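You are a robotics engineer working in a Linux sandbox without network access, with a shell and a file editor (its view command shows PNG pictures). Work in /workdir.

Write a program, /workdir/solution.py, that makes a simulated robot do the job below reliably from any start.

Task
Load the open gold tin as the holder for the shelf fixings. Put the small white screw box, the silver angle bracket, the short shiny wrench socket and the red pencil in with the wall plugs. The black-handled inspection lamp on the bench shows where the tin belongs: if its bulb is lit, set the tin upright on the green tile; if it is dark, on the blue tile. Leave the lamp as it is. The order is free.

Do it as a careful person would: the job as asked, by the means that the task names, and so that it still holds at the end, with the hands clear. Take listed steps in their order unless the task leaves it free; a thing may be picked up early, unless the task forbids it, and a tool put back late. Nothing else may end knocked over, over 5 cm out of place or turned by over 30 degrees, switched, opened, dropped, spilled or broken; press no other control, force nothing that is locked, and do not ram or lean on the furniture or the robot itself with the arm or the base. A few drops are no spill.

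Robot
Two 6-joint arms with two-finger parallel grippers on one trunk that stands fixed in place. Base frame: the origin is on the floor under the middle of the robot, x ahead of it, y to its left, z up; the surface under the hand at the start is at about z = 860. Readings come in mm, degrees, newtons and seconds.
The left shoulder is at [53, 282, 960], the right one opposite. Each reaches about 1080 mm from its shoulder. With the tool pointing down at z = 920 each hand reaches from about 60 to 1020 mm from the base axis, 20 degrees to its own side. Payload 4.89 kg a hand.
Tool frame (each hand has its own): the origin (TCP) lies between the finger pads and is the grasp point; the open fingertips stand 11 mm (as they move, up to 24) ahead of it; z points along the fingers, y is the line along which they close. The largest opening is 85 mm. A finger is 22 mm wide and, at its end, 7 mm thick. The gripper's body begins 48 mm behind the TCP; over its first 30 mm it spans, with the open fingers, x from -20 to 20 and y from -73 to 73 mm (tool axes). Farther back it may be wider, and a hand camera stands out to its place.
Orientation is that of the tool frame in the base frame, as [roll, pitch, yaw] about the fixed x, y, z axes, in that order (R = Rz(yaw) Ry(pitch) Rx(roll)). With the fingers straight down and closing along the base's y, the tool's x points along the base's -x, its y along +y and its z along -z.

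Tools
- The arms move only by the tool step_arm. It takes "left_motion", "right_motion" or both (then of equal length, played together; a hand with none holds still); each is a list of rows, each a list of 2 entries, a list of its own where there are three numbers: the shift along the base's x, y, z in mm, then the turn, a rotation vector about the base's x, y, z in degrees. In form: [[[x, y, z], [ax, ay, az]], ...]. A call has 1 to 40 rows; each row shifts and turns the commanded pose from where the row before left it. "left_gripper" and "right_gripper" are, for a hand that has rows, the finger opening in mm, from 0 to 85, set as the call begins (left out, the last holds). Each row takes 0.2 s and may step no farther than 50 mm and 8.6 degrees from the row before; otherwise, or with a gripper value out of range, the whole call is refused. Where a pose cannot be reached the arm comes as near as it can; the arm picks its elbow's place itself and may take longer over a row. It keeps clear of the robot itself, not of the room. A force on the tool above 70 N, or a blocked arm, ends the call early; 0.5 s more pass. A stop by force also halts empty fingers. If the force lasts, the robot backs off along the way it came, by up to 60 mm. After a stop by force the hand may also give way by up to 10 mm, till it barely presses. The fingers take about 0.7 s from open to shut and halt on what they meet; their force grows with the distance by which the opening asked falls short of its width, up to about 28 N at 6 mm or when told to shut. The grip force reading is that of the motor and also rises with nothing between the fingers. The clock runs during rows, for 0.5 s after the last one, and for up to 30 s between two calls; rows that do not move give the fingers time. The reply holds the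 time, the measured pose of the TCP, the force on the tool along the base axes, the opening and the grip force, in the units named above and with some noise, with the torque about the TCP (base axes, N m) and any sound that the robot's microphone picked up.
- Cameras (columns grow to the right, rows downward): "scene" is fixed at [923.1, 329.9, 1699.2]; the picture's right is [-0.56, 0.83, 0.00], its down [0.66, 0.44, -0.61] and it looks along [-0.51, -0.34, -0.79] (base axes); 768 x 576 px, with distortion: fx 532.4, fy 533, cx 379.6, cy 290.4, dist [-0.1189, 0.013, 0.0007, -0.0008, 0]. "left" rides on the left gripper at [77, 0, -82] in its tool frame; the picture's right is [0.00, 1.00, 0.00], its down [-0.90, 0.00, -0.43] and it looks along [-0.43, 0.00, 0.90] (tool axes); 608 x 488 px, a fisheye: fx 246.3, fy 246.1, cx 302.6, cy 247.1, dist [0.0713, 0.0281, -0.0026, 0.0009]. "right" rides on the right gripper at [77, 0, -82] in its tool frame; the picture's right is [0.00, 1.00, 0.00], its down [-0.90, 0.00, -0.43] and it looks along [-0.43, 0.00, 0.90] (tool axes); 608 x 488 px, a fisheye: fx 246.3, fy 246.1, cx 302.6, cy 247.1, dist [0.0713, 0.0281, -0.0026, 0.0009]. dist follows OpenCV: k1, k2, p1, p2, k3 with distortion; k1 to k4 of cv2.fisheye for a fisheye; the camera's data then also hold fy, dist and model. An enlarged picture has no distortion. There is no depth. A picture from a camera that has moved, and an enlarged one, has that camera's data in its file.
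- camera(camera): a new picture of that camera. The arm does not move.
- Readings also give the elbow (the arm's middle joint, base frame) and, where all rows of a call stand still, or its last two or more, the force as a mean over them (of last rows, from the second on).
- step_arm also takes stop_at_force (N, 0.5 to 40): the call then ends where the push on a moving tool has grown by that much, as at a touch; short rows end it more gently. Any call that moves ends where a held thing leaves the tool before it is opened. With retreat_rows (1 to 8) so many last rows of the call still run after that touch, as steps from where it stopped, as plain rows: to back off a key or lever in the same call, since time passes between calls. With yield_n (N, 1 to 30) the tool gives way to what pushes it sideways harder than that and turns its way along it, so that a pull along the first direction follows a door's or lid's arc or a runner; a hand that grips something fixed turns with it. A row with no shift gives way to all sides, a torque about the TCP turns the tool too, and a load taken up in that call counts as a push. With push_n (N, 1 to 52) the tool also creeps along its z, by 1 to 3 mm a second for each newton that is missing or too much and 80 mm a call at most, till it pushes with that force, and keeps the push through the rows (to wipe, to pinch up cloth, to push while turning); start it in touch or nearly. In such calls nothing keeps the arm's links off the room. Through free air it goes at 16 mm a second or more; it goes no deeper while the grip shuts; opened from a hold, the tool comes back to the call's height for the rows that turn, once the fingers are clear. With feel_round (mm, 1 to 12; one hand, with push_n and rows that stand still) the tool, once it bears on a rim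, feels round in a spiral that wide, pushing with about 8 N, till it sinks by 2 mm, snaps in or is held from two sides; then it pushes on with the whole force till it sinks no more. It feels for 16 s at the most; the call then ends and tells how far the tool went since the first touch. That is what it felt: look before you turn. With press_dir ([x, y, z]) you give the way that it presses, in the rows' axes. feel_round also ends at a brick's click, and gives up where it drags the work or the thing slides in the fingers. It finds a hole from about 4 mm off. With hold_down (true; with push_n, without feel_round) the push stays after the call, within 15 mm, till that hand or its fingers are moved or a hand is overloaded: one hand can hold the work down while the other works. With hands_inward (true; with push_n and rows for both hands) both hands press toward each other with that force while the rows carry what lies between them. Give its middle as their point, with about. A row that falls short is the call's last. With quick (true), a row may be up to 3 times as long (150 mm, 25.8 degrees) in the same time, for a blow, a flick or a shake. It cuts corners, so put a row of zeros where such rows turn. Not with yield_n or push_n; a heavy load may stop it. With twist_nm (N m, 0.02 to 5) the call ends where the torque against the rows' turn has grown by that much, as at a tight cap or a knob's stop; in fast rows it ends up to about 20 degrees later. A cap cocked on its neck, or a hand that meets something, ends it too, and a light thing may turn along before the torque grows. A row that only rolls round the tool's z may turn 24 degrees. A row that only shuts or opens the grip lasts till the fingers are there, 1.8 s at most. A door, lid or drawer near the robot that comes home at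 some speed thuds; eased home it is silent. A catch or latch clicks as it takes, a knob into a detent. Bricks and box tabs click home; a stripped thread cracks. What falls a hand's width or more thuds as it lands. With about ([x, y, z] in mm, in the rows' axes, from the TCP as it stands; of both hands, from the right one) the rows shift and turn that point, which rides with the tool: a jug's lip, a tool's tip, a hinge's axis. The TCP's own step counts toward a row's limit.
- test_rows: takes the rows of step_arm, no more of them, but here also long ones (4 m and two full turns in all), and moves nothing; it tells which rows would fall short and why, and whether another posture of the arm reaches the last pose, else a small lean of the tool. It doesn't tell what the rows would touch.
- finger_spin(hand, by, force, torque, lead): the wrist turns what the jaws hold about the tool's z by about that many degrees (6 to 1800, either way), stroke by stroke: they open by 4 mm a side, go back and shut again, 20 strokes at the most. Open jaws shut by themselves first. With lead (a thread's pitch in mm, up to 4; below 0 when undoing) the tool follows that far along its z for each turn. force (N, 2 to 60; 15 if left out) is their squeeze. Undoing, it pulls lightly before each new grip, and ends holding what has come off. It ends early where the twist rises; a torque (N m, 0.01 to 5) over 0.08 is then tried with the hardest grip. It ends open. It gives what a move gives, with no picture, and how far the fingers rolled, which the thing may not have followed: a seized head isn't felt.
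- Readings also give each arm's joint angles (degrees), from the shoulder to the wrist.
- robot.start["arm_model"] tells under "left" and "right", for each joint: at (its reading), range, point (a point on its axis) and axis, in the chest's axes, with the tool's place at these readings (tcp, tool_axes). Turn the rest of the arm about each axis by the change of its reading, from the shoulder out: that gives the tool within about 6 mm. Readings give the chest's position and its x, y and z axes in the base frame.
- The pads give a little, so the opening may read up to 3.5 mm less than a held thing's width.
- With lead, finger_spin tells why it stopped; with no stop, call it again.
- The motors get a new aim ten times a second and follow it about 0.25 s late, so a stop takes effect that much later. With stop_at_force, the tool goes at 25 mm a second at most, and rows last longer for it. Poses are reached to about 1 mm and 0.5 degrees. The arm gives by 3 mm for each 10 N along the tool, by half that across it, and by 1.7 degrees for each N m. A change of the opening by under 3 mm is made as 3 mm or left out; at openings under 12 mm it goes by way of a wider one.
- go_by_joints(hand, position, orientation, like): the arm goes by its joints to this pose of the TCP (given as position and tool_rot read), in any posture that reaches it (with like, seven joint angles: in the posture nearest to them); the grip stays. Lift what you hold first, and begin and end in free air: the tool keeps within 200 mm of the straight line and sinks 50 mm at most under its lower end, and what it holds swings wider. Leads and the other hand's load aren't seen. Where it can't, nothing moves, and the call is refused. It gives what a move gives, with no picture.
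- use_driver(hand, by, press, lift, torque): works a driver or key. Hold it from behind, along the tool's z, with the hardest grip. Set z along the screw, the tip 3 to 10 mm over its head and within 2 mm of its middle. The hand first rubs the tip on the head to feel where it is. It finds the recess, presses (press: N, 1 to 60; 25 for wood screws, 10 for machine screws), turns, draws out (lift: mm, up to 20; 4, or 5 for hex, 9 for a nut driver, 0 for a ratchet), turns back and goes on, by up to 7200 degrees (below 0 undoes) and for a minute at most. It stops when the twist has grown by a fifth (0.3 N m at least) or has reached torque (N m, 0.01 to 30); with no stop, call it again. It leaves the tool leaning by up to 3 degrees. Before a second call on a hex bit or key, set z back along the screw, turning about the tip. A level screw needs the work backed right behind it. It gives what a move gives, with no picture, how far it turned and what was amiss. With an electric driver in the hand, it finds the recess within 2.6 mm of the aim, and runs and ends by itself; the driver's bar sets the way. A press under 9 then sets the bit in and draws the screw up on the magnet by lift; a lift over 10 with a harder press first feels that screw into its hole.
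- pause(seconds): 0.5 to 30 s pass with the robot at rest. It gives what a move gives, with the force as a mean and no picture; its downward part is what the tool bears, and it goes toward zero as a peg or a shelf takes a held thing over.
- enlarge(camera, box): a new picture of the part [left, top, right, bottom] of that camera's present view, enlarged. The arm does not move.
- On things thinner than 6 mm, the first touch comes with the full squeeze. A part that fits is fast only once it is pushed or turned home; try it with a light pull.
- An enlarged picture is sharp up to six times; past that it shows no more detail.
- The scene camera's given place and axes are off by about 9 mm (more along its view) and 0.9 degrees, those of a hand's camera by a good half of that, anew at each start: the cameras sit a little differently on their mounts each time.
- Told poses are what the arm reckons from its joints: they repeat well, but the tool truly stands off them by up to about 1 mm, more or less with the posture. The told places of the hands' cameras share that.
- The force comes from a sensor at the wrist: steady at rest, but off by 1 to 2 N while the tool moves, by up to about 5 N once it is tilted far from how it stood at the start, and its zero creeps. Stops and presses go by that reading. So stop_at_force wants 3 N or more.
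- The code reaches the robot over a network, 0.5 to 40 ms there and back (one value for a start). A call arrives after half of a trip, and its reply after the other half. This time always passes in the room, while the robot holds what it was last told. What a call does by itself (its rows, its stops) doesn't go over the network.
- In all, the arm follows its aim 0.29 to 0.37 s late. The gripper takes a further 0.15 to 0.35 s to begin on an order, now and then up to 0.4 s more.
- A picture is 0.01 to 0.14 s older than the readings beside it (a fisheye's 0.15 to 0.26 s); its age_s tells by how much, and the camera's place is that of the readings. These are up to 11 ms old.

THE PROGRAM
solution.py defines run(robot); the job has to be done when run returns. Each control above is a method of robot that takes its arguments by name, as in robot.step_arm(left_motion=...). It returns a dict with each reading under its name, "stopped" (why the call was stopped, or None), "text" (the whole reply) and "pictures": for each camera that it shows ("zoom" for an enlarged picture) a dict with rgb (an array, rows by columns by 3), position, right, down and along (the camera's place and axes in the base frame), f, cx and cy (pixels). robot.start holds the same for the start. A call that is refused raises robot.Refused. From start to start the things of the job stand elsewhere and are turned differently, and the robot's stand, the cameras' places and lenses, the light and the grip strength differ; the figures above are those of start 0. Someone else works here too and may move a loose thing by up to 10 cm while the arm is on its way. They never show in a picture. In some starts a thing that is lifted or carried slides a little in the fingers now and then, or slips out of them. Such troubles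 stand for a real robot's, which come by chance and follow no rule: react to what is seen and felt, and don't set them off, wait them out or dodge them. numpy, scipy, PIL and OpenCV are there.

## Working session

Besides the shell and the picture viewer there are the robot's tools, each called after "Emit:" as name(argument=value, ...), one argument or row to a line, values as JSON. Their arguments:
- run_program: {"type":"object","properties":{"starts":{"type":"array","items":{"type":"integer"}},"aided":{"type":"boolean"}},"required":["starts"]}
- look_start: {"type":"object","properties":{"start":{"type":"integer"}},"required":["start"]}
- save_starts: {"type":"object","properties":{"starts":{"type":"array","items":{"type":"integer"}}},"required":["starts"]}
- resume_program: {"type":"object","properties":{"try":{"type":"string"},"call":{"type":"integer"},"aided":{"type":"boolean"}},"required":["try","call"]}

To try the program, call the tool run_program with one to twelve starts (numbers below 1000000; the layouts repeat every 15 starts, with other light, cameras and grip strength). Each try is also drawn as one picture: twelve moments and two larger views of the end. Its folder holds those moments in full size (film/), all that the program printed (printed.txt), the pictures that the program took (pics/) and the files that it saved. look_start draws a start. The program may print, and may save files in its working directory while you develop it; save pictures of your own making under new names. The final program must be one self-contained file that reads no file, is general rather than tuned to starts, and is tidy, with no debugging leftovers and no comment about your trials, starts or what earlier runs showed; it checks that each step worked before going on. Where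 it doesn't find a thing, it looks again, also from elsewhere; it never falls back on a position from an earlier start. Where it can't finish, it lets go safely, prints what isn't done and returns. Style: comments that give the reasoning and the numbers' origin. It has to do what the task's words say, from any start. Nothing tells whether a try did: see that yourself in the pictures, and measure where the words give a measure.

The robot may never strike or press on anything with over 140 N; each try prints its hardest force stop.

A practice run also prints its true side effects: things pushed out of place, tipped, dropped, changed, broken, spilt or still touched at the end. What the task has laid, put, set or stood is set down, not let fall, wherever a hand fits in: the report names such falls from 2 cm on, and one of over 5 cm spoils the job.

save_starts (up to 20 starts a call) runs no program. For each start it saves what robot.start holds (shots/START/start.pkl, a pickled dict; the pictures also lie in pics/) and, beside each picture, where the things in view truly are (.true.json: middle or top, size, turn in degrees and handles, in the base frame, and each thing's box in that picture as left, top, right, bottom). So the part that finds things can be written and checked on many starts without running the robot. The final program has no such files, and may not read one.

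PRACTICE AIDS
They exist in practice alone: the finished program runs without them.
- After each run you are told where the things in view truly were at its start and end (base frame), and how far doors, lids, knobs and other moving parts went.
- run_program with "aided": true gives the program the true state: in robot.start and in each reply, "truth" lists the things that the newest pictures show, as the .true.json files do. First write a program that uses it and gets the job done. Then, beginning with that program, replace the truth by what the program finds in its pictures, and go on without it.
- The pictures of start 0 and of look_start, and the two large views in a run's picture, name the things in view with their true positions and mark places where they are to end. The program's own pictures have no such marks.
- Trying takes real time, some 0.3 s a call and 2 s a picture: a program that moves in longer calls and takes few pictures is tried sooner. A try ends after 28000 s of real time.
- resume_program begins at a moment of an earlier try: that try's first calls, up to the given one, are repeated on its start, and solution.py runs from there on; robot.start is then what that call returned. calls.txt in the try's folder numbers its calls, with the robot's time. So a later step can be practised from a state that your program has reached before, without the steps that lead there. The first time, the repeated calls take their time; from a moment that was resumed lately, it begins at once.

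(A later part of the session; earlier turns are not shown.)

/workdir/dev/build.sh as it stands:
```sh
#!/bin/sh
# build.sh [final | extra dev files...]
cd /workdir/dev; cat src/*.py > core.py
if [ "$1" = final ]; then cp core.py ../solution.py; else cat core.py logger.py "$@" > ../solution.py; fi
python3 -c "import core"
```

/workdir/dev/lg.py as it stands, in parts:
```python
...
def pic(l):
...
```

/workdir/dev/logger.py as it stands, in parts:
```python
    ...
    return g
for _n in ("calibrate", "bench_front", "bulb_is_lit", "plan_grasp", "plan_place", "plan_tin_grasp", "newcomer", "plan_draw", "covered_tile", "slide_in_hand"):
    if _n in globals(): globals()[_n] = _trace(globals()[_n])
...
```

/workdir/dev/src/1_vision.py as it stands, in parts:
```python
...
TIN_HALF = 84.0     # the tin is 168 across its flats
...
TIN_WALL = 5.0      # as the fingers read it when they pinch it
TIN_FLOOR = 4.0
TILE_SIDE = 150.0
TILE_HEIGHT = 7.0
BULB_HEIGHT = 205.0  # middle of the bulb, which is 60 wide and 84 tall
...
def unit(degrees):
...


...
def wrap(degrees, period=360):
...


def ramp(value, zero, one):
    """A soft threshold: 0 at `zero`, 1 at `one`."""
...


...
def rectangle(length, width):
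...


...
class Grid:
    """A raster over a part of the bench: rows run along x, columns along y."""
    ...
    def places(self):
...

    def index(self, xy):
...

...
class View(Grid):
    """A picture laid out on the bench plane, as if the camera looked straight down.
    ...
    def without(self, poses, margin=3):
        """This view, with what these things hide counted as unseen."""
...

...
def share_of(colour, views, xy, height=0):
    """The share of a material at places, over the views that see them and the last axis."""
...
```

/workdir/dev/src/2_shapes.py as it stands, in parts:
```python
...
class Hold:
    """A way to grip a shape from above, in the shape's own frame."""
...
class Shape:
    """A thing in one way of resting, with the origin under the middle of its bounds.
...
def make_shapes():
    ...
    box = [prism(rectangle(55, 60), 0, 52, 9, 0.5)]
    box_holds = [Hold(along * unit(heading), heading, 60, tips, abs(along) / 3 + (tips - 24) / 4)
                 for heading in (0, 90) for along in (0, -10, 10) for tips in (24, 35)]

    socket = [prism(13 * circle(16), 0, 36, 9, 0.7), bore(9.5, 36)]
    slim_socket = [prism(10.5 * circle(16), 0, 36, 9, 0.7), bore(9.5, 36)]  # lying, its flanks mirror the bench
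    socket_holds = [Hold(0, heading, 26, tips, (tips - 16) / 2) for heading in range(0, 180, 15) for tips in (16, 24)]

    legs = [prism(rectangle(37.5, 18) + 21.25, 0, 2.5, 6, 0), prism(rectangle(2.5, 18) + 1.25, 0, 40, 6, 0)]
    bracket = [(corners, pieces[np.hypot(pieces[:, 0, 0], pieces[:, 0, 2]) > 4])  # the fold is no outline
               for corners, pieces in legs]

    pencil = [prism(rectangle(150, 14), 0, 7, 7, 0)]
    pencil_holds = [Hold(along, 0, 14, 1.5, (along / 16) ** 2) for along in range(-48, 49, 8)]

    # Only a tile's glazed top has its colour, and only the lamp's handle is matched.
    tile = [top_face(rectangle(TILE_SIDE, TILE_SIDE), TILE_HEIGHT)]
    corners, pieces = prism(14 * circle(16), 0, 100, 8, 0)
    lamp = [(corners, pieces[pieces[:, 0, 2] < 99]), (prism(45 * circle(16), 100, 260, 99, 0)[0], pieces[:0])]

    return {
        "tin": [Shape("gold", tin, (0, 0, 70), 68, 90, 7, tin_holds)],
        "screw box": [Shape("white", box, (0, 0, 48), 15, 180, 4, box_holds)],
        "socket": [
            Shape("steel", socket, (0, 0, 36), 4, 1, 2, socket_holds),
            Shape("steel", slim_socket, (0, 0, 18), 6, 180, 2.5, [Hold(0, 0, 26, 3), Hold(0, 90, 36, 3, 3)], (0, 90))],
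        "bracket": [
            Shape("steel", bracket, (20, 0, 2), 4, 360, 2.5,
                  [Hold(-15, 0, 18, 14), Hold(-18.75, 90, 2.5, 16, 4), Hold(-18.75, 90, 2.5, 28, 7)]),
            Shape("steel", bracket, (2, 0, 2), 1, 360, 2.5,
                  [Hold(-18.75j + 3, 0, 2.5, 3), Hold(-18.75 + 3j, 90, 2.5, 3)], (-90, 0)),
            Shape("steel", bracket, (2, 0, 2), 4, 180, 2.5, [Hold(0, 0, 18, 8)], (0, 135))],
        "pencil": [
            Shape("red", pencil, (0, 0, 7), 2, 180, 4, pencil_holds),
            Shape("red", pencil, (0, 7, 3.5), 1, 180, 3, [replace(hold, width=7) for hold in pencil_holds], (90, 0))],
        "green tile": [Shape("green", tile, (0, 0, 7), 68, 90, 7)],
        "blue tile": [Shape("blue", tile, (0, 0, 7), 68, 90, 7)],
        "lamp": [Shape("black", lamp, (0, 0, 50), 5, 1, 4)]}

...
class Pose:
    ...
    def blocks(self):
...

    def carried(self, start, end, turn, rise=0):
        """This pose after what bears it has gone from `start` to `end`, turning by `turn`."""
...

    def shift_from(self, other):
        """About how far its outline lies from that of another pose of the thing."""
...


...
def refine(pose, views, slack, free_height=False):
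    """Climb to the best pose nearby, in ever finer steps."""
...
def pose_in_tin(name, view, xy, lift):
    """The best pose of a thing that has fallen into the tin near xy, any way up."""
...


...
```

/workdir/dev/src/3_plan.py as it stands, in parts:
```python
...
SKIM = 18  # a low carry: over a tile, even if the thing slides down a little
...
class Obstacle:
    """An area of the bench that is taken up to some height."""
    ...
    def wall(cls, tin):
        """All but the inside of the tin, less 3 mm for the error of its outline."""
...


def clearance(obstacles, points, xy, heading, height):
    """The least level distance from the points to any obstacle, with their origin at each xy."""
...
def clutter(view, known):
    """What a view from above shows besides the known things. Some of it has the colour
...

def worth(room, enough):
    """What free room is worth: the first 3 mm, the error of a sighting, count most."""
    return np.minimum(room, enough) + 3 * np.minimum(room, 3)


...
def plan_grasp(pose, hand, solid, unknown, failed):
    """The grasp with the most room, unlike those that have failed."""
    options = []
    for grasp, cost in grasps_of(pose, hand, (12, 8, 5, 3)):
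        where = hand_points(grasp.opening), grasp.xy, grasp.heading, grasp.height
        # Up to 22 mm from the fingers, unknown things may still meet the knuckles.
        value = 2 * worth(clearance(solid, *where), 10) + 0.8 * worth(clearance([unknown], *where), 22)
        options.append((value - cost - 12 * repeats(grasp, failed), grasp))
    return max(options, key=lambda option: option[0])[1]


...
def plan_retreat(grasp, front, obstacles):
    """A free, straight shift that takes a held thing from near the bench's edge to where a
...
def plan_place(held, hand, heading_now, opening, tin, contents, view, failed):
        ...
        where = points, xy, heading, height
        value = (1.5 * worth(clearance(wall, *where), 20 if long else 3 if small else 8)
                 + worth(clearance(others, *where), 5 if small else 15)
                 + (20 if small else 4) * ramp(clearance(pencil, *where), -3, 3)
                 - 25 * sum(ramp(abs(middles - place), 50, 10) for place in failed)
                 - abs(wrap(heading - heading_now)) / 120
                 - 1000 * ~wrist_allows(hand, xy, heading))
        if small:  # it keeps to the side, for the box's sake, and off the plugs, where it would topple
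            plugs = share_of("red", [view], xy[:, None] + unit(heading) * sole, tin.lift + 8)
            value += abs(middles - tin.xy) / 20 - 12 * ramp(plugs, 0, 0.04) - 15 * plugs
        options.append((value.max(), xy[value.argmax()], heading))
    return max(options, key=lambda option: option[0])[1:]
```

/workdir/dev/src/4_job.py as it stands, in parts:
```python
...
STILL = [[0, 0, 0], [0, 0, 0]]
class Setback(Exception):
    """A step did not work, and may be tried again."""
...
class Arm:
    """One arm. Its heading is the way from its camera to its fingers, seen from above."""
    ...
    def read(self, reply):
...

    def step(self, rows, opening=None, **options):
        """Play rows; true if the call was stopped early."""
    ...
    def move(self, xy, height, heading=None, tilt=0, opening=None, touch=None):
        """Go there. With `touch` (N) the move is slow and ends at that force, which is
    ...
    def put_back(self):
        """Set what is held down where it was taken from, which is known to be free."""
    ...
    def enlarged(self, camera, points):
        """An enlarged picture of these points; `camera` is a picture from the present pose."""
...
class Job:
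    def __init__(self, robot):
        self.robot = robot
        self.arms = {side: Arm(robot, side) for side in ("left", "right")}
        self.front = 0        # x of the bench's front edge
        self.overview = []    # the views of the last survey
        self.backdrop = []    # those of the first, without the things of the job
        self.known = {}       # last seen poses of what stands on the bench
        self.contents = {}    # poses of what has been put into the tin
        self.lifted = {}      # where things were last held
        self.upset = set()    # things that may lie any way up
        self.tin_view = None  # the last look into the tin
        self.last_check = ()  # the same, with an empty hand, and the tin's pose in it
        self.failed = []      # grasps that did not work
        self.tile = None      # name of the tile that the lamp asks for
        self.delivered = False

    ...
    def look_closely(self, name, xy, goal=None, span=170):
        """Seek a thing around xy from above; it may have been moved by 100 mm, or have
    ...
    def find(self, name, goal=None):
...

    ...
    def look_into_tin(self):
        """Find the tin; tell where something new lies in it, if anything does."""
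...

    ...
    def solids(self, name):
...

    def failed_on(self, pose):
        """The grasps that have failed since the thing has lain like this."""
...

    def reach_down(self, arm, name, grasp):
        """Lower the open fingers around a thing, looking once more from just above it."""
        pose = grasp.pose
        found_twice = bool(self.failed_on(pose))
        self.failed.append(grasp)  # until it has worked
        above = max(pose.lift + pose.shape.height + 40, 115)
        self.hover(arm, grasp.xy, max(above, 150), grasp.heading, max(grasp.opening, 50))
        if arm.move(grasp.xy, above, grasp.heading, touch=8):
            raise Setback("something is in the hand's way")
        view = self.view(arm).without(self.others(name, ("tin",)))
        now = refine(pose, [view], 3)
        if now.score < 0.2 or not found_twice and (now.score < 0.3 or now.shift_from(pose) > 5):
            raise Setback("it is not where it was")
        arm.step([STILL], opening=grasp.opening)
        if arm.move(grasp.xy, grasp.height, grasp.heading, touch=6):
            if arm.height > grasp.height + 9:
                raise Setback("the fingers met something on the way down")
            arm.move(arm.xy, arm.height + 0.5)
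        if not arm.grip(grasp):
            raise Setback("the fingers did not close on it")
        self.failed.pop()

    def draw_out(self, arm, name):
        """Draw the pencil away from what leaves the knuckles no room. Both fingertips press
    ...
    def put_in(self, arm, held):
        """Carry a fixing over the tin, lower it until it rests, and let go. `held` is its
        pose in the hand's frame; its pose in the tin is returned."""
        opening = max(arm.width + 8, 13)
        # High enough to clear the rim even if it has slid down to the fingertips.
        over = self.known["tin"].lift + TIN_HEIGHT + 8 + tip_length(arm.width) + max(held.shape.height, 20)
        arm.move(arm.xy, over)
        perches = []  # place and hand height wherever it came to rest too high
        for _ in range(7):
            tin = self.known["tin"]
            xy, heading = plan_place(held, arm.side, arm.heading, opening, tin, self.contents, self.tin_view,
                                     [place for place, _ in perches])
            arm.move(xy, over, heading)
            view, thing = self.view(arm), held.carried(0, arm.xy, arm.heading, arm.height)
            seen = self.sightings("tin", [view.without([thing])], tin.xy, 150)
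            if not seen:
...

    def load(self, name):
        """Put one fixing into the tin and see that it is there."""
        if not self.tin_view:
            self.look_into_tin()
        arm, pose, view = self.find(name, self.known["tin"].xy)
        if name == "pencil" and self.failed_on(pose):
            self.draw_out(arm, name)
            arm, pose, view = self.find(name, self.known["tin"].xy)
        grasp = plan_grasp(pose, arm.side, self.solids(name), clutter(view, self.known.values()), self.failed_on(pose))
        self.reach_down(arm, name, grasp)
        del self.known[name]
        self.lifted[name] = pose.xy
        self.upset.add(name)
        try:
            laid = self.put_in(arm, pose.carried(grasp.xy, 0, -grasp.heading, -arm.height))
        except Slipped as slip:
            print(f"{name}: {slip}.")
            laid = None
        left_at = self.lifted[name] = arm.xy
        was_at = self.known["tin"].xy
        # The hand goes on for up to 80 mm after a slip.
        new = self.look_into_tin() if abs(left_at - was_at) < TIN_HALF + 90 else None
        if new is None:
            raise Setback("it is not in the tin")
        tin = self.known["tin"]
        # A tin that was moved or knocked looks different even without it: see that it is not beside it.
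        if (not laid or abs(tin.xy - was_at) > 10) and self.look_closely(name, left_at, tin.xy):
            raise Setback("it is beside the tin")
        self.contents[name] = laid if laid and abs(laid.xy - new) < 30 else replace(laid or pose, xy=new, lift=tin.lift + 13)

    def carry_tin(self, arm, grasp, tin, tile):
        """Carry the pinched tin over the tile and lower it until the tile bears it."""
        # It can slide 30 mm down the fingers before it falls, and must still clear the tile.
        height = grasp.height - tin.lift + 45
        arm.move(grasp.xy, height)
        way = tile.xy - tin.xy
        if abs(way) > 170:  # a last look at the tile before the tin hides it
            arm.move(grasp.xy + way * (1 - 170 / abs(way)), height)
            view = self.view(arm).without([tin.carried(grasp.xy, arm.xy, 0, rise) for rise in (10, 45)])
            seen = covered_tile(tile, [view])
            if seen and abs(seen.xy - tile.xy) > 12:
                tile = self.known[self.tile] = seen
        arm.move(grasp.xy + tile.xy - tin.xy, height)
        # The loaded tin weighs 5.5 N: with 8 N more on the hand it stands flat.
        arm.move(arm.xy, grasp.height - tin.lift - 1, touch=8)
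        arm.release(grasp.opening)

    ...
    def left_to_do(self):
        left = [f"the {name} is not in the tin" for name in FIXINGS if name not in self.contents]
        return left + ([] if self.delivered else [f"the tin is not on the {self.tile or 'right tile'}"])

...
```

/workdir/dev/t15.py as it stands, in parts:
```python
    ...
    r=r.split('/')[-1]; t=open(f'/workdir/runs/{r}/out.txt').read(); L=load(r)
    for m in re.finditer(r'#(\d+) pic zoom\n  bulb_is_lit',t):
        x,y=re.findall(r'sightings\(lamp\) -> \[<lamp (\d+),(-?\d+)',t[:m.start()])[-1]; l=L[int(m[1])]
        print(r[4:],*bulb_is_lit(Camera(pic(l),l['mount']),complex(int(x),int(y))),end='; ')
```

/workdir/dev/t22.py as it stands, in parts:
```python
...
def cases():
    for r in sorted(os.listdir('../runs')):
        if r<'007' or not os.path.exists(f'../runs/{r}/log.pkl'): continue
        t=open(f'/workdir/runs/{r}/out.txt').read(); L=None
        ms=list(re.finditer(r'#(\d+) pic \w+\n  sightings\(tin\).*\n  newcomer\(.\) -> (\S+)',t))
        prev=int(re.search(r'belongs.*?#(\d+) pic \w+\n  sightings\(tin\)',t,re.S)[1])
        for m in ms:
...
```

```bash
cd /workdir/dev; python3 - <<'E'
p='src/2_shapes.py'; s=open(p).read()
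s=s.replace('''            Shape("steel", slim_socket, (0, 0, 18), 6, 180, 2.5, [Hold(0, 0, 26, 3), Hold(0, 90, 36, 3, 3)], (0, 90))],''',
'''            Shape("steel", slim_socket, (0, 0, 18), 6, 180, 2.5, lying_holds, (0, 90))],''')
s=s.replace('''
    legs = [prism''','''    lying_holds = ([Hold(along, 0, 26, 3, abs(along) / 3) for along in (0, -8, 8, -16, 16)]
                   + [Hold(1j * across, 90, 36, 3, 3 + abs(across) / 2) for across in (0, -8, 8)])

    legs = [prism''')
s=s.replace('''            Shape("steel", bracket, (2, 0, 2), 1, 360, 2.5,
                  [Hold(-18.75j + 3, 0, 2.5, 3), Hold(-18.75 + 3j, 90, 2.5, 3)], (-90, 0)),''','''            Shape("steel", bracket, (2, 0, 2), 1, 360, 2.5, leg_holds, (-90, 0)),''')
s=s.replace('''               for corners, pieces in legs]
''','''               for corners, pieces in legs]
    leg_holds = [Hold(at, heading, 2.5, 3, along / 3) for along in (3, 12, 20)
                 for at, heading in ((along - 18.75j, 0), (1j * along - 18.75, 90))]
''')
open(p,'w').write(s)

p='src/3_plan.py'; s=open(p).read()
s=s.replace("worth(clearance([unknown], *where), 22)","worth(clearance(unknown, *where), 22)")
open(p,'w').write(s)

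p='src/4_job.py'; s=open(p).read()
s=s.replace('''        self.upset = set()    # things that may lie any way up
''','''        self.upset = set()    # things that may lie any way up
        self.fallen = set()   # contents that fell into the tin and have yet to be set down
''')
s=s.replace('''        view = self.view(arm).without(self.others(name, ("tin",)))
        now = refine(pose, [view], 3)
        if now.score < 0.2 or not found_twice and (now.score < 0.3 or now.shift_from(pose) > 5):
''','''        view = self.view(arm)
        if name in self.contents:  # the wall may hide it, but it stays with the tin
            pose = self.known["tin"]
        else:
            view = view.without(self.others(name, ("tin",)))
        now = refine(pose, [view], 3)
        if now.score < 0.2 or not found_twice and (now.score < 0.3 or now.shift_from(pose) > 5):
''')
s=s.replace("            if arm.height > grasp.height + 9:","            if arm.height > grasp.height + 12:")
s=s.replace('''        arm.move(arm.xy, over)
        perches = []''','''        arm.move(arm.xy, over)
        perches = []''')
old=s[s.index("    def load(self, name):"):s.index("    def carry_tin")]
new='''    def pick_from_bench(self, name):
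        """Grip a fixing. Gives the arm, and the shift that would take it clear of the edge."""
        if not self.tin_view:
            self.look_into_tin()
        arm, pose, view = self.find(name, self.known["tin"].xy)
        if name == "pencil" and self.failed_on(pose):
            self.draw_out(arm, name)
            arm, pose, view = self.find(name, self.known["tin"].xy)
        solid, unknown = self.solids(name), [clutter(view, self.known.values())]
        grasp = plan_grasp(pose, arm.side, solid, unknown, self.failed_on(pose))
        self.reach_down(arm, name, grasp)
        del self.known[name]
        return arm, plan_retreat(grasp, self.front, solid + unknown)

    def pick_from_tin(self, name):
        """Grip a fixing that has fallen into the tin, so as to set it down properly."""
        arm, tin, view = self.find("tin")
        others = [pose for key, pose in self.contents.items() if key != name]
        view = View(arm.enlarged(view.camera, tin.blocks()[0]), arm.blocks(), self.front)
        # It is taken to lie on the wall plugs, so that the fingertips stay above them.
        pose = pose_in_tin(name, view, self.contents[name].xy, tin.lift + TIN_FLOOR + PLUG_HEIGHT)
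        if not pose:
            raise Setback("it cannot be made out in the tin")
        failed = self.failed_on(pose)
        if len(failed) % 2:
            pose.lift -= PLUG_HEIGHT
        solid = [Obstacle.wall(tin), *map(Obstacle.of, others)]
        self.reach_down(arm, name, plan_grasp(pose, arm.side, solid, [plugs(view, tin, pose)], failed))
        del self.contents[name]
        self.tin_view = view.without([pose])
        return arm, 0

    def load(self, name):
        """Put one fixing into the tin and see that it is there."""
        arm, retreat = self.pick_from_tin(name) if name in self.contents else self.pick_from_bench(name)
        grasp = arm.holding
        held = grasp.pose.carried(grasp.xy, 0, -grasp.heading, -arm.height)
        self.lifted[name] = grasp.pose.xy
        self.upset.add(name)
        self.fallen.discard(name)
        try:
            if retreat:
                arm.move(grasp.xy, grasp.height + SKIM)
                arm.move(grasp.xy + retreat, grasp.height + SKIM)
            laid = self.put_in(arm, held)
        except Slipped as slip:
            print(f"{name}: {slip}.")
            laid = None
        left_at = self.lifted[name] = arm.xy
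        was_at, without_it = self.known["tin"].xy, self.last_check
        # The hand goes on for up to 80 mm after a slip.
        new = self.look_into_tin() if abs(left_at - was_at) < TIN_HALF + 90 else None
        if new is None:
            raise Setback("it is not in the tin")
        tin = self.known["tin"]
        # A tin that was moved or knocked looks different even without it: see that it is not beside it.
        if (not laid or abs(tin.xy - was_at) > 10) and self.look_closely(name, left_at, tin.xy):
            raise Setback("it is beside the tin")
        as_laid = laid and abs(laid.xy - new) < max(30, laid.shape.radius)
        self.contents[name] = laid if as_laid else replace(laid or grasp.pose, xy=new, lift=tin.lift + 13)
        if not laid:
            self.fallen.add(name)
            self.tin_view, self.last_check = None, without_it
            raise Setback("it fell into the tin")

'''
s=s.replace(old,new)
s=s.replace('''        return left + ([] if''','''        left += [f"the {name} lies in the tin as it fell" for name in sorted(self.fallen)]
        return left + ([] if''')
open(p,'w').write(s)

p='src/3_plan.py'; s=open(p).read()
s=s.replace('''def worth(''','''def plugs(view, tin, thing):
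    """The wall plugs around a thing in the tin."""
    grid, top = Grid(tin.xy + rectangle(260, 260), 1), tin.lift + TIN_FLOOR + PLUG_HEIGHT
    return Obstacle(grid, share_of("red", [view.without([thing])], grid.places()[..., None], top) > 0.5, top - 2)


def worth(''')
s=s.replace('''            plugs = share_of("red", [view], xy[:, None] + unit(heading) * sole, tin.lift + 8)
            value += abs(middles - tin.xy) / 20 - 12 * ramp(plugs, 0, 0.04) - 15 * plugs''','''            red = share_of("red", [view], xy[:, None] + unit(heading) * sole, tin.lift + PLUG_HEIGHT)
            value += abs(middles - tin.xy) / 20 - 12 * ramp(red, 0, 0.04) - 15 * red''')
open(p,'w').write(s)
p='src/1_vision.py'; s=open(p).read()
s=s.replace("TIN_FLOOR = 4.0\n","TIN_FLOOR = 4.0\nPLUG_HEIGHT = 8.0\n")
open(p,'w').write(s)
E
cat > drop_in.py <<'E'

# induce one drop of some fixings over the tin
import random as _rnd
_move = Arm.move; _dropped = {}
def _move2(self, xy, height, heading=None, tilt=0, opening=None, touch=None):
    f = _sys._getframe(1)
    if self.holding and f.f_code.co_name == "put_in" and not touch and abs(xy - self.xy) > 60:
        name = f.f_back.f_locals["name"]
        if name not in _dropped:
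            _dropped[name] = 1
            k = 1 - _rnd.uniform(0, 35) / abs(xy - self.xy)
            c = f.f_locals["tin"].xy; xy = c + (xy - c) * _rnd.uniform(0.2, 0.8)
            _move(self, self.xy + (xy - self.xy) * k, height, heading - wrap(heading - self.heading) * 0.1, tilt=-_rnd.uniform(0, 20) if name != "pencil" else 0)
            h, self.holding = self.holding, None
            self.step([STILL], opening=85); self.holding = h; self.step([STILL], opening=0)
    return _move(self, xy, height, heading, tilt, opening, touch)
Arm.move = _move2
E
./build.sh drop_in.py
```

```text
(no output)
```

```bash
cd /workdir/dev; python3 - <<'E'
p='src/4_job.py'; s=open(p).read()
s=s.replace('''        if not pose:
            raise Setback("it cannot be made out in the tin")''','''        if not pose or pose.score < 0.3:
            del self.contents[name]
            self.fallen.remove(name)
            raise Setback("it is not in the tin after all")''')
s=s.replace('''        arm, retreat = self.pick_from_tin(name) if name in self.contents else self.pick_from_bench(name)
''','''        from_tin = name in self.fallen
        arm, retreat = self.pick_from_tin(name) if from_tin else self.pick_from_bench(name)
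''')
s=s.replace('''            laid = None
        left_at''','''            laid = None
        except Setback:
            if not from_tin:
                raise
            arm.put_back()
            laid = grasp.pose
        left_at''')
s=s.replace("if name in self.contents:  # the wall may","if name in self.fallen:  # the wall may")
open(p,'w').write(s)
p='logger.py'; s=open(p).read()
s=s.replace('"slide_in_hand")','"slide_in_hand", "pose_in_tin", "plan_retreat")')
open(p,'w').write(s)
E
./build.sh drop_in.py
```

```text
(no output)
```

Emit:
run_program(
  starts=[311,302,310],
  aided=true,
)

```text
start 311: the program ran to its end; ended at 667 s after 371 calls; force stops 0; side effects: screw carton was dropped, not set down; bracket was dropped, not set down; pencil was dropped, not set down; screw box was let fall 9 cm into its place; angle bracket was let fall 11 cm into its place; carpenter's pencil was let fall 9 cm into its place; picture: runs/012_start311/film.png
truly, at the start (base frame, mm): screw box middle [328.0, 225.0, 886.0], turned -54.0 degrees; toffee tin middle [450.0, 65.0, 899.0], turned -18.0 degrees; angle bracket middle [260.0, -186.0, 880.0], turned 105.0 degrees; 20 mm wrench socket middle [275.0, 335.0, 878.0], turned 134.0 degrees; carpenter's pencil middle [704.0, 247.0, 863.0], turned 17.0 degrees; wall tile middle [400.0, -165.0, 863.0], turned -173.0 degrees; wall plug middle [464.0, 42.0, 868.0], turned -80.0 degrees; wall plug middle [442.0, 38.0, 868.0], turned -80.0 degrees; wall plug middle [485.0, 46.0, 868.0], turned -80.0 degrees; wall plug middle [420.0, 34.0, 868.0], turned -80.0 degrees; stud finder button middle [592.0, 340.0, 891.0], slid to -0.0 (shut 0.0, open 3.0); wall plug middle [455.0, 91.0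, 868.0], turned -80.0 degrees; wall plug middle [433.0, 87.0, 868.0], turned -80.0 degrees; wall plug middle [477.0, 95.0, 868.0], turned -80.0 degrees; wall plug middle [412.0, 84.0, 868.0], turned -80.0 degrees; damp meter button middle [592.0, 440.0, 891.0], slid to -0.0 (shut 0.0, open 3.0)
truly, at the end (base frame, mm): screw box middle [385.0, -133.0, 905.0], turned 35.0 degrees; toffee tin middle [400.0, -165.0, 906.0], turned -16.0 degrees; angle bracket middle [385.0, -181.0, 880.0], turned 131.0 degrees; 20 mm wrench socket middle [362.0, -216.0, 883.0], turned -36.0 degrees; carpenter's pencil middle [394.0, -172.0, 882.0], turned -2.0 degrees; wall tile middle [400.0, -165.0, 863.0], turned -173.0 degrees; wall tile middle [390.0, 430.0, 863.0], turned 180.0 degrees; damp meter button middle [592.0, 440.0, 891.0], slid to -0.0 (shut 0.0, open 3.0); laser measure button middle [592.0, 540.0, 891.0], slid to -0.0 (shut 0.0, open 3.0); roller wheel middle [535.0, -630.0, 881.0], turned to 0.0 degrees (shut 0.0, open 360.0); damp meter middle [596.0, 440.0, 874.0], turned -90.0 degrees; laser measure middle [600.0, 540.0, 874.0], turned -90.0 degrees; stud finder button middle [592.0, 340.0, 891.0], slid to -0.0 (shut 0.0, open 3.0); small vinyl tile middle [616.0, -370.0, 867.0], turned -176.0 degrees; stud finder middle [600.0, 340.0, 874.0], turned -90.0 degrees; small vinyl tile middle [618.0, -370.0, 864.0], turned -178.0 degrees
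truly, parts that move: stud finder button slides from 0 (shut) to 3 (open) mm: -0 at the start, -0 to -0 on the way, -0 at the end; damp meter button slides from 0 (shut) to 3 (open) mm: -0 at the start, -0 to -0 on the way, -0 at the end; roller wheel turns from 0 (shut) to 360 (open) degrees: 0 at the start, 0 to 0 on the way, 0 at the end; laser measure button slides from 0 (shut) to 3 (open) mm: -0 at the start, -0 to -0 on the way, -0 at the end; board screw 4 slides from 0 (shut) to 20 (open) mm: 0 at the start, 0 to 0 on the way, 0 at the end; board screw 3 slides from 0 (shut) to 20 (open) mm: 0 at the start, 0 to 0 on the way, 0 at the end; board screw 2 slides from 0 (shut) to 20 (open) mm: 0 at the start, 0 to 0 on the way, 0 at the end; board screw 1 slides from 0 (shut) to 20 (open) mm: 0 at the start, 0 to 0 on the way, 0 at the end
ile.
pencil: it slipped out of the fingers.
pencil: it fell into the tin.
bracket: it slipped out of the fingers.
bracket: it fell into the tin.
bracket: it is not in the tin after all.
bracket: the bracket is not to be seen.
socket: it slipped out of the fingers.
socket: it fell into the tin.
socket: the fingers did not close on it.
socket: the fingers did not close on it.
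socket: the fingers met something on the way down.
socket: the fingers did not close on it.
screw box: it slipped out of the fingers.
screw box: it is not in the tin.
screw box: it slipped out of the fingers.
screw box: it fell into the tin.
bracket: the bracket is not to be seen.
Not done: the bracket is not in the tin.

start 302: the program ran to its end; ended at 723 s after 425 calls; force stops 0; side effects: screw carton was dropped, not set down; bracket was dropped, not set down; hex socket was dropped, not set down; pencil was dropped, not set down; screw box was let fall 9 cm into its place; angle bracket was let fall 10 cm into its place; picture: runs/012_start302/film.png
truly, at the start (base frame, mm): screw box middle [265.0, 62.0, 886.0], turned -88.0 degrees; toffee tin middle [420.0, 10.0, 899.0], turned 180.0 degrees; angle bracket middle [495.0, -117.0, 880.0], turned 26.0 degrees; 20 mm wrench socket middle [285.0, 155.0, 878.0], turned 39.0 degrees; carpenter's pencil middle [436.0, 244.0, 863.0], turned 90.0 degrees; wall tile middle [310.0, -297.0, 863.0], turned -77.0 degrees; stud finder button middle [542.0, 290.0, 891.0], slid to -0.0 (shut 0.0, open 3.0); stud finder middle [550.0, 290.0, 874.0], turned -90.0 degrees; levelling wedge middle [560.0, 145.0, 868.0], turned -180.0 degrees; damp meter button middle [542.0, 390.0, 891.0], slid to -0.0 (shut 0.0, open 3.0); damp meter middle [546.0, 390.0, 874.0], turned -90.0 degrees; board screw 2 middle [770.0, 240.0, 932.0], slid to 0.0 (shut 0.0, open 20.0); board screw 3 middle [770.0, 180.0, 932.0], slid to 0.0 (shut 0.0, open 20.0); wall plug middle [439.0, 48.0, 868.0], turned 118.0 degrees; board screw 4 middle [770.0, 120.0, 932.0], slid to 0.0 (shut 0.0, open 20.0); wall plug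 middle [419.0, 38.0, 868.0], turned 118.0 degrees
truly, at the end (base frame, mm): screw box middle [302.0, -323.0, 904.0], turned -90.0 degrees; toffee tin middle [311.0, -297.0, 906.0], turned 180.0 degrees; angle bracket middle [343.0, -242.0, 880.0], turned 95.0 degrees; 20 mm wrench socket middle [291.0, -240.0, 883.0], turned -41.0 degrees; carpenter's pencil middle [307.0, -304.0, 874.0], turned 27.0 degrees; wall tile middle [310.0, -297.0, 863.0], turned -77.0 degrees; laser measure button middle [542.0, 490.0, 891.0], slid to -0.0 (shut 0.0, open 3.0); battery pack middle [570.0, 670.0, 994.0], turned -90.0 degrees; damp meter button middle [542.0, 390.0, 891.0], slid to -0.0 (shut 0.0, open 3.0); wall tile middle [340.0, 380.0, 863.0], turned -180.0 degrees; laser measure middle [550.0, 490.0, 874.0], turned -90.0 degrees; wall plug middle [302.0, -343.0, 875.0], turned 112.0 degrees; sander switch middle [526.0, 670.0, 920.0], turned to -0.0 degrees (shut 0.0, open 50.0); damp meter middle [546.0, 390.0, 874.0], turned -90.0 degrees; wall plug middle [336.0, -319.0, 875.0], turned 114.0 degrees; wall plug middle [311.0, -331.0, 875.0], turned 131.0 degrees
truly, parts that move: stud finder button slides from 0 (shut) to 3 (open) mm: -0 at the start, -0 to -0 on the way, -0 at the end; damp meter button slides from 0 (shut) to 3 (open) mm: -0 at the start, -0 to -0 on the way, -0 at the end; board screw 2 slides from 0 (shut) to 20 (open) mm: 0 at the start, 0 to 0 on the way, 0 at the end; board screw 3 slides from 0 (shut) to 20 (open) mm: 0 at the start, 0 to 0 on the way, 0 at the end; board screw 4 slides from 0 (shut) to 20 (open) mm: 0 at the start, 0 to 0 on the way, 0 at the end; roller wheel turns from 0 (shut) to 360 (open) degrees: 0 at the start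, 0 to 0 on the way, 0 at the end; battery release catch turns from 0 (shut) to 12 (open) degrees: -0 at the start, -0 to -0 on the way, -0 at the end; board screw 1 slides from 0 (shut) to 20 (open) mm: 0 at the start, 0 to 0 on the way, 0 at the end
ingers.
socket: it fell into the tin.
socket: the fingers met something on the way down.
socket: the fingers met something on the way down.
socket: the fingers met something on the way down.
socket: the fingers met something on the way down.
socket: the fingers met something on the way down.
socket: the fingers met something on the way down.
socket: the fingers met something on the way down.
socket: the fingers met something on the way down.
socket: the fingers met something on the way down.
screw box: it slipped out of the fingers.
screw box: it fell into the tin.
Not done: the bracket lies in the tin as it fell; the pencil lies in the tin as it fell; the socket lies in the tin as it fell.

start 310: the program ran to its end; ended at 471 s after 271 calls; force stops 0; side effects: screw carton was dropped, not set down; hex socket was dropped, not set down; pencil was dropped, not set down; screw box was let fall 8 cm into its place; 20 mm wrench socket was let fall 11 cm into its place; carpenter's pencil was let fall 9 cm into its place; picture: runs/012_start310/film.png
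truly, at the start (base frame, mm): screw box middle [310.0, 78.0, 886.0], turned -155.0 degrees; toffee tin middle [481.0, 15.0, 899.0], turned -12.0 degrees; angle bracket middle [396.0, -127.0, 880.0], turned 53.0 degrees; 20 mm wrench socket middle [458.0, 226.0, 878.0], turned -19.0 degrees; carpenter's pencil middle [726.0, 295.0, 863.0], turned -94.0 degrees; wall tile middle [331.0, -278.0, 863.0], turned -61.0 degrees; stud finder button middle [592.0, 290.0, 891.0], slid to -0.0 (shut 0.0, open 3.0); stud finder middle [600.0, 290.0, 874.0], turned -90.0 degrees; damp meter button middle [592.0, 390.0, 891.0], slid to -0.0 (shut 0.0, open 3.0); inspection lamp middle [820.0, -240.0, 989.0], turned -180.0 degrees; damp meter middle [596.0, 390.0, 874.0], turned -90.0 degrees; thread tape middle [690.0, -220.0, 868.0], turned -180.0 degrees; wall plug middle [476.0, -12.0, 868.0], turned -74.0 degrees; wall plug middle [497.0, -6.0, 868.0], turned -74.0 degrees; levelling wedge middle [610.0, 145.0, 868.0], turned -180.0 degrees; wall plug middle [455.0, -19.0, 868.0], turned -74.0 degrees
truly, at the end (base frame, mm): screw box middle [315.0, -290.0, 904.0], turned 133.0 degrees; toffee tin middle [330.0, -278.0, 906.0], turned -12.0 degrees; angle bracket middle [363.0, -344.0, 891.0], turned -161.0 degrees; 20 mm wrench socket middle [289.0, -226.0, 883.0], turned 100.0 degrees; carpenter's pencil middle [304.0, -260.0, 879.0], turned 48.0 degrees; wall tile middle [331.0, -278.0, 863.0], turned -61.0 degrees; wall tile middle [390.0, 380.0, 863.0], turned -180.0 degrees; laser measure button middle [592.0, 490.0, 891.0], slid to -0.0 (shut 0.0, open 3.0); wall plug middle [375.0, -309.0, 875.0], turned -113.0 degrees; wall plug middle [350.0, -309.0,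 875.0], turned -87.0 degrees; wall plug middle [367.0, -304.0, 875.0], turned -113.0 degrees; battery pack middle [620.0, 670.0, 994.0], turned -90.0 degrees; damp meter button middle [592.0, 390.0, 891.0], slid to -0.0 (shut 0.0, open 3.0); laser measure middle [600.0, 490.0, 874.0], turned -90.0 degrees; wall plug middle [363.0, -282.0, 875.0], turned -104.0 degrees; damp meter middle [596.0, 390.0, 874.0], turned -90.0 degrees
truly, parts that move: stud finder button slides from 0 (shut) to 3 (open) mm: -0 at the start, -0 to -0 on the way, -0 at the end; damp meter button slides from 0 (shut) to 3 (open) mm: -0 at the start, -0 to -0 on the way, -0 at the end; roller wheel turns from 0 (shut) to 360 (open) degrees: 0 at the start, 0 to 0 on the way, 0 at the end; board screw 3 slides from 0 (shut) to 20 (open) mm: 0 at the start, 0 to 0 on the way, 0 at the end; board screw 2 slides from 0 (shut) to 20 (open) mm: 0 at the start, 0 to 0 on the way, 0 at the end; board screw 4 slides from 0 (shut) to 20 (open) mm: 0 at the start, 0 to 0 on the way, 0 at the end; board screw 1 slides from 0 (shut) to 20 (open) mm: 0 at the start, 0 to 0 on the way, 0 at the end; board screw 7 slides from 0 (shut) to 20 (open) mm: 20 at the start, 20 to 20 on the way, 20 at the end
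 of the fingers.
bracket: it fell into the tin.
socket: it slipped out of the fingers.
socket: it fell into the tin.
socket: the fingers met something on the way down.
socket: the fingers met something on the way down.
socket: the fingers met something on the way down.
socket: the fingers met something on the way down.
socket: the fingers met something on the way down.
socket: the fingers met something on the way down.
socket: the fingers met something on the way down.
socket: the fingers met something on the way down.
socket: the fingers met something on the way down.
screw box: it slipped out of the fingers.
screw box: it fell into the tin.
Not done: the socket lies in the tin as it fell.
```

```bash
cd /workdir/runs; f() { sed -n "$2" $1/out.txt | grep -v " pic \|sightings(tin\|slide_in\|refine in" | sed 's/F\[[^]]*\]//' | cut -c1-165; }; echo 310 pencil; f 012_start310 '/pencil: it fell/,/sightings(bracket/p' | head -20; echo 310 bracket;  f 012_start310 '/bracket: it fell/,/sightings(socket/p' | head -20; echo 310 box; f 012_start310 '/screw box: it fell/,/sightings(green/p' | head -18
```

```text
310 pencil
pencil: it fell into the tin.
    #47 94s l 557.6,15.2 z185.3 h-0  w85.3 g0   
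  pose_in_tin(pencil) -> <pencil 485,22 y26 l12 s0.84 E0.3/0/t180> 0s
  plan_grasp(<pencil 485,22 y26 l12 s0.84 E0.3/0/t180>) -> G(485,22 h26 z38 o38) 0s
    #50 97s l 484.9,22.7 z150.0 h26  w50.4 g0   
    #51 99s l 484.6,21.9 z115.2 h26  w50.4 g0   
    #53 101s l 484.6,21.9 z115.3 h26  w38.4 g0   
    #54 105s l 485.0,21.7 z37.5 h26  w38.4 g0   
    #55 106s l 485.0,21.7 z37.5 h26  w14.0 g40   
    #56 108s l 484.3,21.9 z129.6 h26  w14.0 g40   pencil[1, 0, -23] y26 t179
  plan_place(<pencil 0,0 y0 l-26 s0.84 E485.5/-26/t179>) -> [480,15 393.1] 0s
    #57 110s l 480.7,15.0 z130.4 h33  w14.0 g40   pencil[0, 0, -23] y33 t180
    #59 115s l 480.9,15.6 z38.2 h34  w14.0 g40 TOUCH  pencil[0, 0, -23] y34 t180
    #60 116s l 480.8,15.6 z38.2 h34  w22.0 g0   
    #61 118s l 480.2,16.2 z184.9 h34  w22.0 g0   
    #62 120s l 558.2,16.4 z184.8 h-0  w85.3 g0   
  newcomer(.) -> 484,9 0s
    #64 123s l 399.7,479.1 z290.8 h0  w85.3 g0   
    #65 126s r 427.5,-125.4 z184.9 h0  w85.3 g0   
  sightings(bracket) -> [<bracket 398,-125 y53 l0 s0.71 E2.6/0/t0> <bracket 464,-66 y-1 l0 s0.31 E91.7/-54/t0>] 0s
310 bracket
bracket: it fell into the tin.
    #84 160s l 557.5,16.8 z184.5 h0  w85.3 g0   
  pose_in_tin(bracket) -> <bracket(-90, 0) 495,-15 y264 l12 s0.93 E0.6/-90/t101> 0s
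  plan_grasp(<bracket(-90, 0) 495,-15 y264 l12 s0.93 E0.6/-90/t101>) -> G(474,-33 h-96 z39 o18) 0s
    #87 164s l 474.6,-33.3 z149.6 h-96  w50.4 g0   
    #88 167s l 473.6,-33.1 z114.8 h-96  w50.4 g0   
    #90 168s l 473.6,-33.1 z114.9 h-96  w18.3 g0   
    #91 172s l 473.8,-33.3 z38.6 h-96  w18.3 g0   
    #92 174s l 473.7,-33.3 z38.7 h-96  w2.8 g35   
    #93 175s l 473.5,-33.1 z130.0 h-96  w2.8 g35   bracke[20, 18, -22] y-6 t101
  plan_place(<bracket(-90, 0) -20,19 y0 l-27 s0.93 E515.1/6/t101>) -> [452,35 317.6] 1s
    #94 179s l 453.1,35.6 z130.4 h-42  w2.8 g35   bracke[-3, 27, -21] y48 t102
    #96 181s l 452.7,35.4 z102.1 h-42  w2.8 g35 TOUCH  bracke[-3, 28, -20] y48 t106
    #97 182s l 452.7,35.6 z130.2 h-42  w2.8 g35   bracke[-3, 27, -20] y48 t107
  plan_place(<bracket(-90, 0) -20,19 y0 l-27 s0.93 E472.1/-48/t107>) -> [504,-1 123.9] 0s
    #98 188s l 503.8,-1.3 z130.2 h124  w2.8 g35   bracke[-4, -28, -21] y-146 t104
    #100 193s l 503.7,-1.1 z45.6 h124  w2.8 g35 TOUCH  bracke[-4, -27, -22] y-146 t104
    #101 195s l 502.9,-0.5 z44.5 h124  w12.7 g0   bracke[497, -24, 878] y-149 t75
    #102 196s l 503.6,-0.4 z186.0 h124  w12.7 g0   
    #103 201s l 556.1,16.7 z183.9 h-0  w84.8 g0   
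310 box
screw box: it fell into the tin.
    #226 397s l 555.8,16.7 z185.3 h-0  w85.3 g0   
  pose_in_tin(screw box) -> <screw box 449,-6 y39 l12 s0.85 E4.1/3/t15> 0s
  plan_grasp(<screw box 449,-6 y39 l12 s0.85 E4.1/3/t15>) -> G(449,-6 h39 z55 o66) 0s
    #229 400s l 449.8,-6.5 z149.9 h38  w66.4 g0   
    #230 403s l 449.2,-6.3 z115.1 h38  w66.4 g0   
    #232 404s l 449.2,-6.3 z115.1 h38  w66.4 g0   
    #233 407s l 449.4,-5.9 z54.9 h38  w66.4 g1   
    #234 409s l 449.4,-6.0 z55.6 h38  w64.8 g39   
    #235 411s l 448.7,-5.7 z155.3 h38  w64.0 g37   screw [-4, 0, -20] y-142 t11
  plan_place(<screw box 0,0 y0 l-44 s0.85 E445.0/-38/t11>) -> [456,6 318.7] 0s
    #236 414s l 455.8,4.9 z156.5 h-41  w62.4 g39   screw [-2, 4, -22] y139 t8
    #238 420s l 455.8,5.7 z65.1 h-42  w62.4 g39 TOUCH  screw [-2, 4, -22] y138 t7
    #239 421s l 455.7,5.7 z65.3 h-42  w73.6 g0   screw [461, 4, 897] y135 t14
    #240 422s l 455.6,6.0 z185.2 h-42  w73.6 g0   
    #241 425s l 556.6,16.5 z184.8 h0  w85.3 g0   
  newcomer(.) -> 469,13 0s
    #243 428s l 398.7,479.1 z290.8 h-0  w85.3 g0   
```

```bash
cd /workdir/runs; f() { sed -n "$2" $1/out.txt | grep "pose_in_tin\|plan_grasp\|^[a-z]\|TOUCH\| g[1-4][0-9] \|newcomer" | sed 's/F\[[^]]*\]//; s/plan_grasp(<[^>]*>)//' | cut -c1-150; }; echo 311 bracket; f 012_start311 '/bracket: it slipped/,/after all/p'; echo 302 pencil; f 012_start302 '/pencil: it fell/,/sightings(bracket/p' | head -16; echo 302 bracket;  f 012_start302 '/bracket: it fell/,/sightings(socket/p' | head -9; cd ../dev; cat > t24.py <<'E'
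from lg import *
import re
ims=[]
for r in sys.argv[1:]:
    r=r.split('/')[-1]; t=open(f'/workdir/runs/{r}/out.txt').read(); L=load(r); done=set()
    for m in re.finditer(r'#(\d+) pic zoom\n  pose_in_tin\(([a-z ]+)\)',t):
        if m[2] in done or m[2]=='screw box': continue
        done.add(m[2]); im=cv2.resize(pic(L[int(m[1])])['rgb'],(330,330),interpolation=cv2.INTER_AREA); cv2.putText(im,r[9:]+m[2],(3,14),0,0.5,(255,255,255),1); ims.append(im)
while len(ims)%3: ims.append(ims[0]*0)
cv2.imwrite('m0.png',np.vstack([np.hstack(ims[i:i+3]) for i in range(0,len(ims),3)])[...,::-1])
E
python3 t24.py ../runs/012*
```

```text
311 bracket
bracket: it slipped out of the fingers.
    #79 150s l 424.7,30.4 z185.7 h-23  w0.0 g26   
  newcomer(.) -> 484,25 0s
bracket: it fell into the tin.
  pose_in_tin(bracket) -> <bracket(-90, 0) 499,18 y51 l12 s0.28 E85.9/-111/t90> 0s
bracket: it is not in the tin after all.
302 pencil
pencil: it fell into the tin.
  pose_in_tin(pencil) -> <pencil 414,9 y29 l12 s0.85 E2.7/0/t0> 0s
   -> G(414,9 h29 z38 o38) 0s
    #54 97s l 413.5,8.3 z37.4 h29  w0.0 g22   
pencil: the fingers did not close on it.
  pose_in_tin(pencil) -> <pencil 414,9 y29 l12 s0.85 E2.0/0/t0> 0s
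   -> G(435,21 h29 z30 o38) 0s
    #64 113s l 435.0,20.4 z34.4 h29  w38.1 g0 TOUCH  
    #66 115s l 434.6,20.3 z35.0 h29  w0.0 g19   
pencil: the fingers did not close on it.
  pose_in_tin(pencil) -> <pencil 419,8 y27 l12 s0.81 E2.5/0/t0> 0s
   -> G(427,11 h27 z38 o38) 0s
    #77 132s l 425.9,10.6 z37.2 h27  w0.0 g24   
pencil: the fingers did not close on it.
  pose_in_tin(pencil) -> <pencil 415,5 y27 l12 s0.83 E2.4/0/t0> 0s
   -> G(437,16 h-153 z30 o30) 0s
302 bracket
bracket: it fell into the tin.
  pose_in_tin(bracket) -> <bracket(-90, 0) 446,64 y13 l12 s0.93 E0.9/-90/t90> 0s
   -> G(427,63 h-77 z39 o13) 0s
    #181 318s l 426.9,62.4 z56.9 h-77  w13.3 g0 TOUCH  
bracket: the fingers met something on the way down.
  pose_in_tin(bracket) -> <bracket(-90, 0) 447,64 y13 l12 s0.94 E1.2/-90/t90> 0s
   -> G(428,63 h103 z31 o13) 0s
    #190 335s l 428.8,63.5 z57.5 h103  w12.9 g0 TOUCH  
bracket: the fingers met something on the way down.
```

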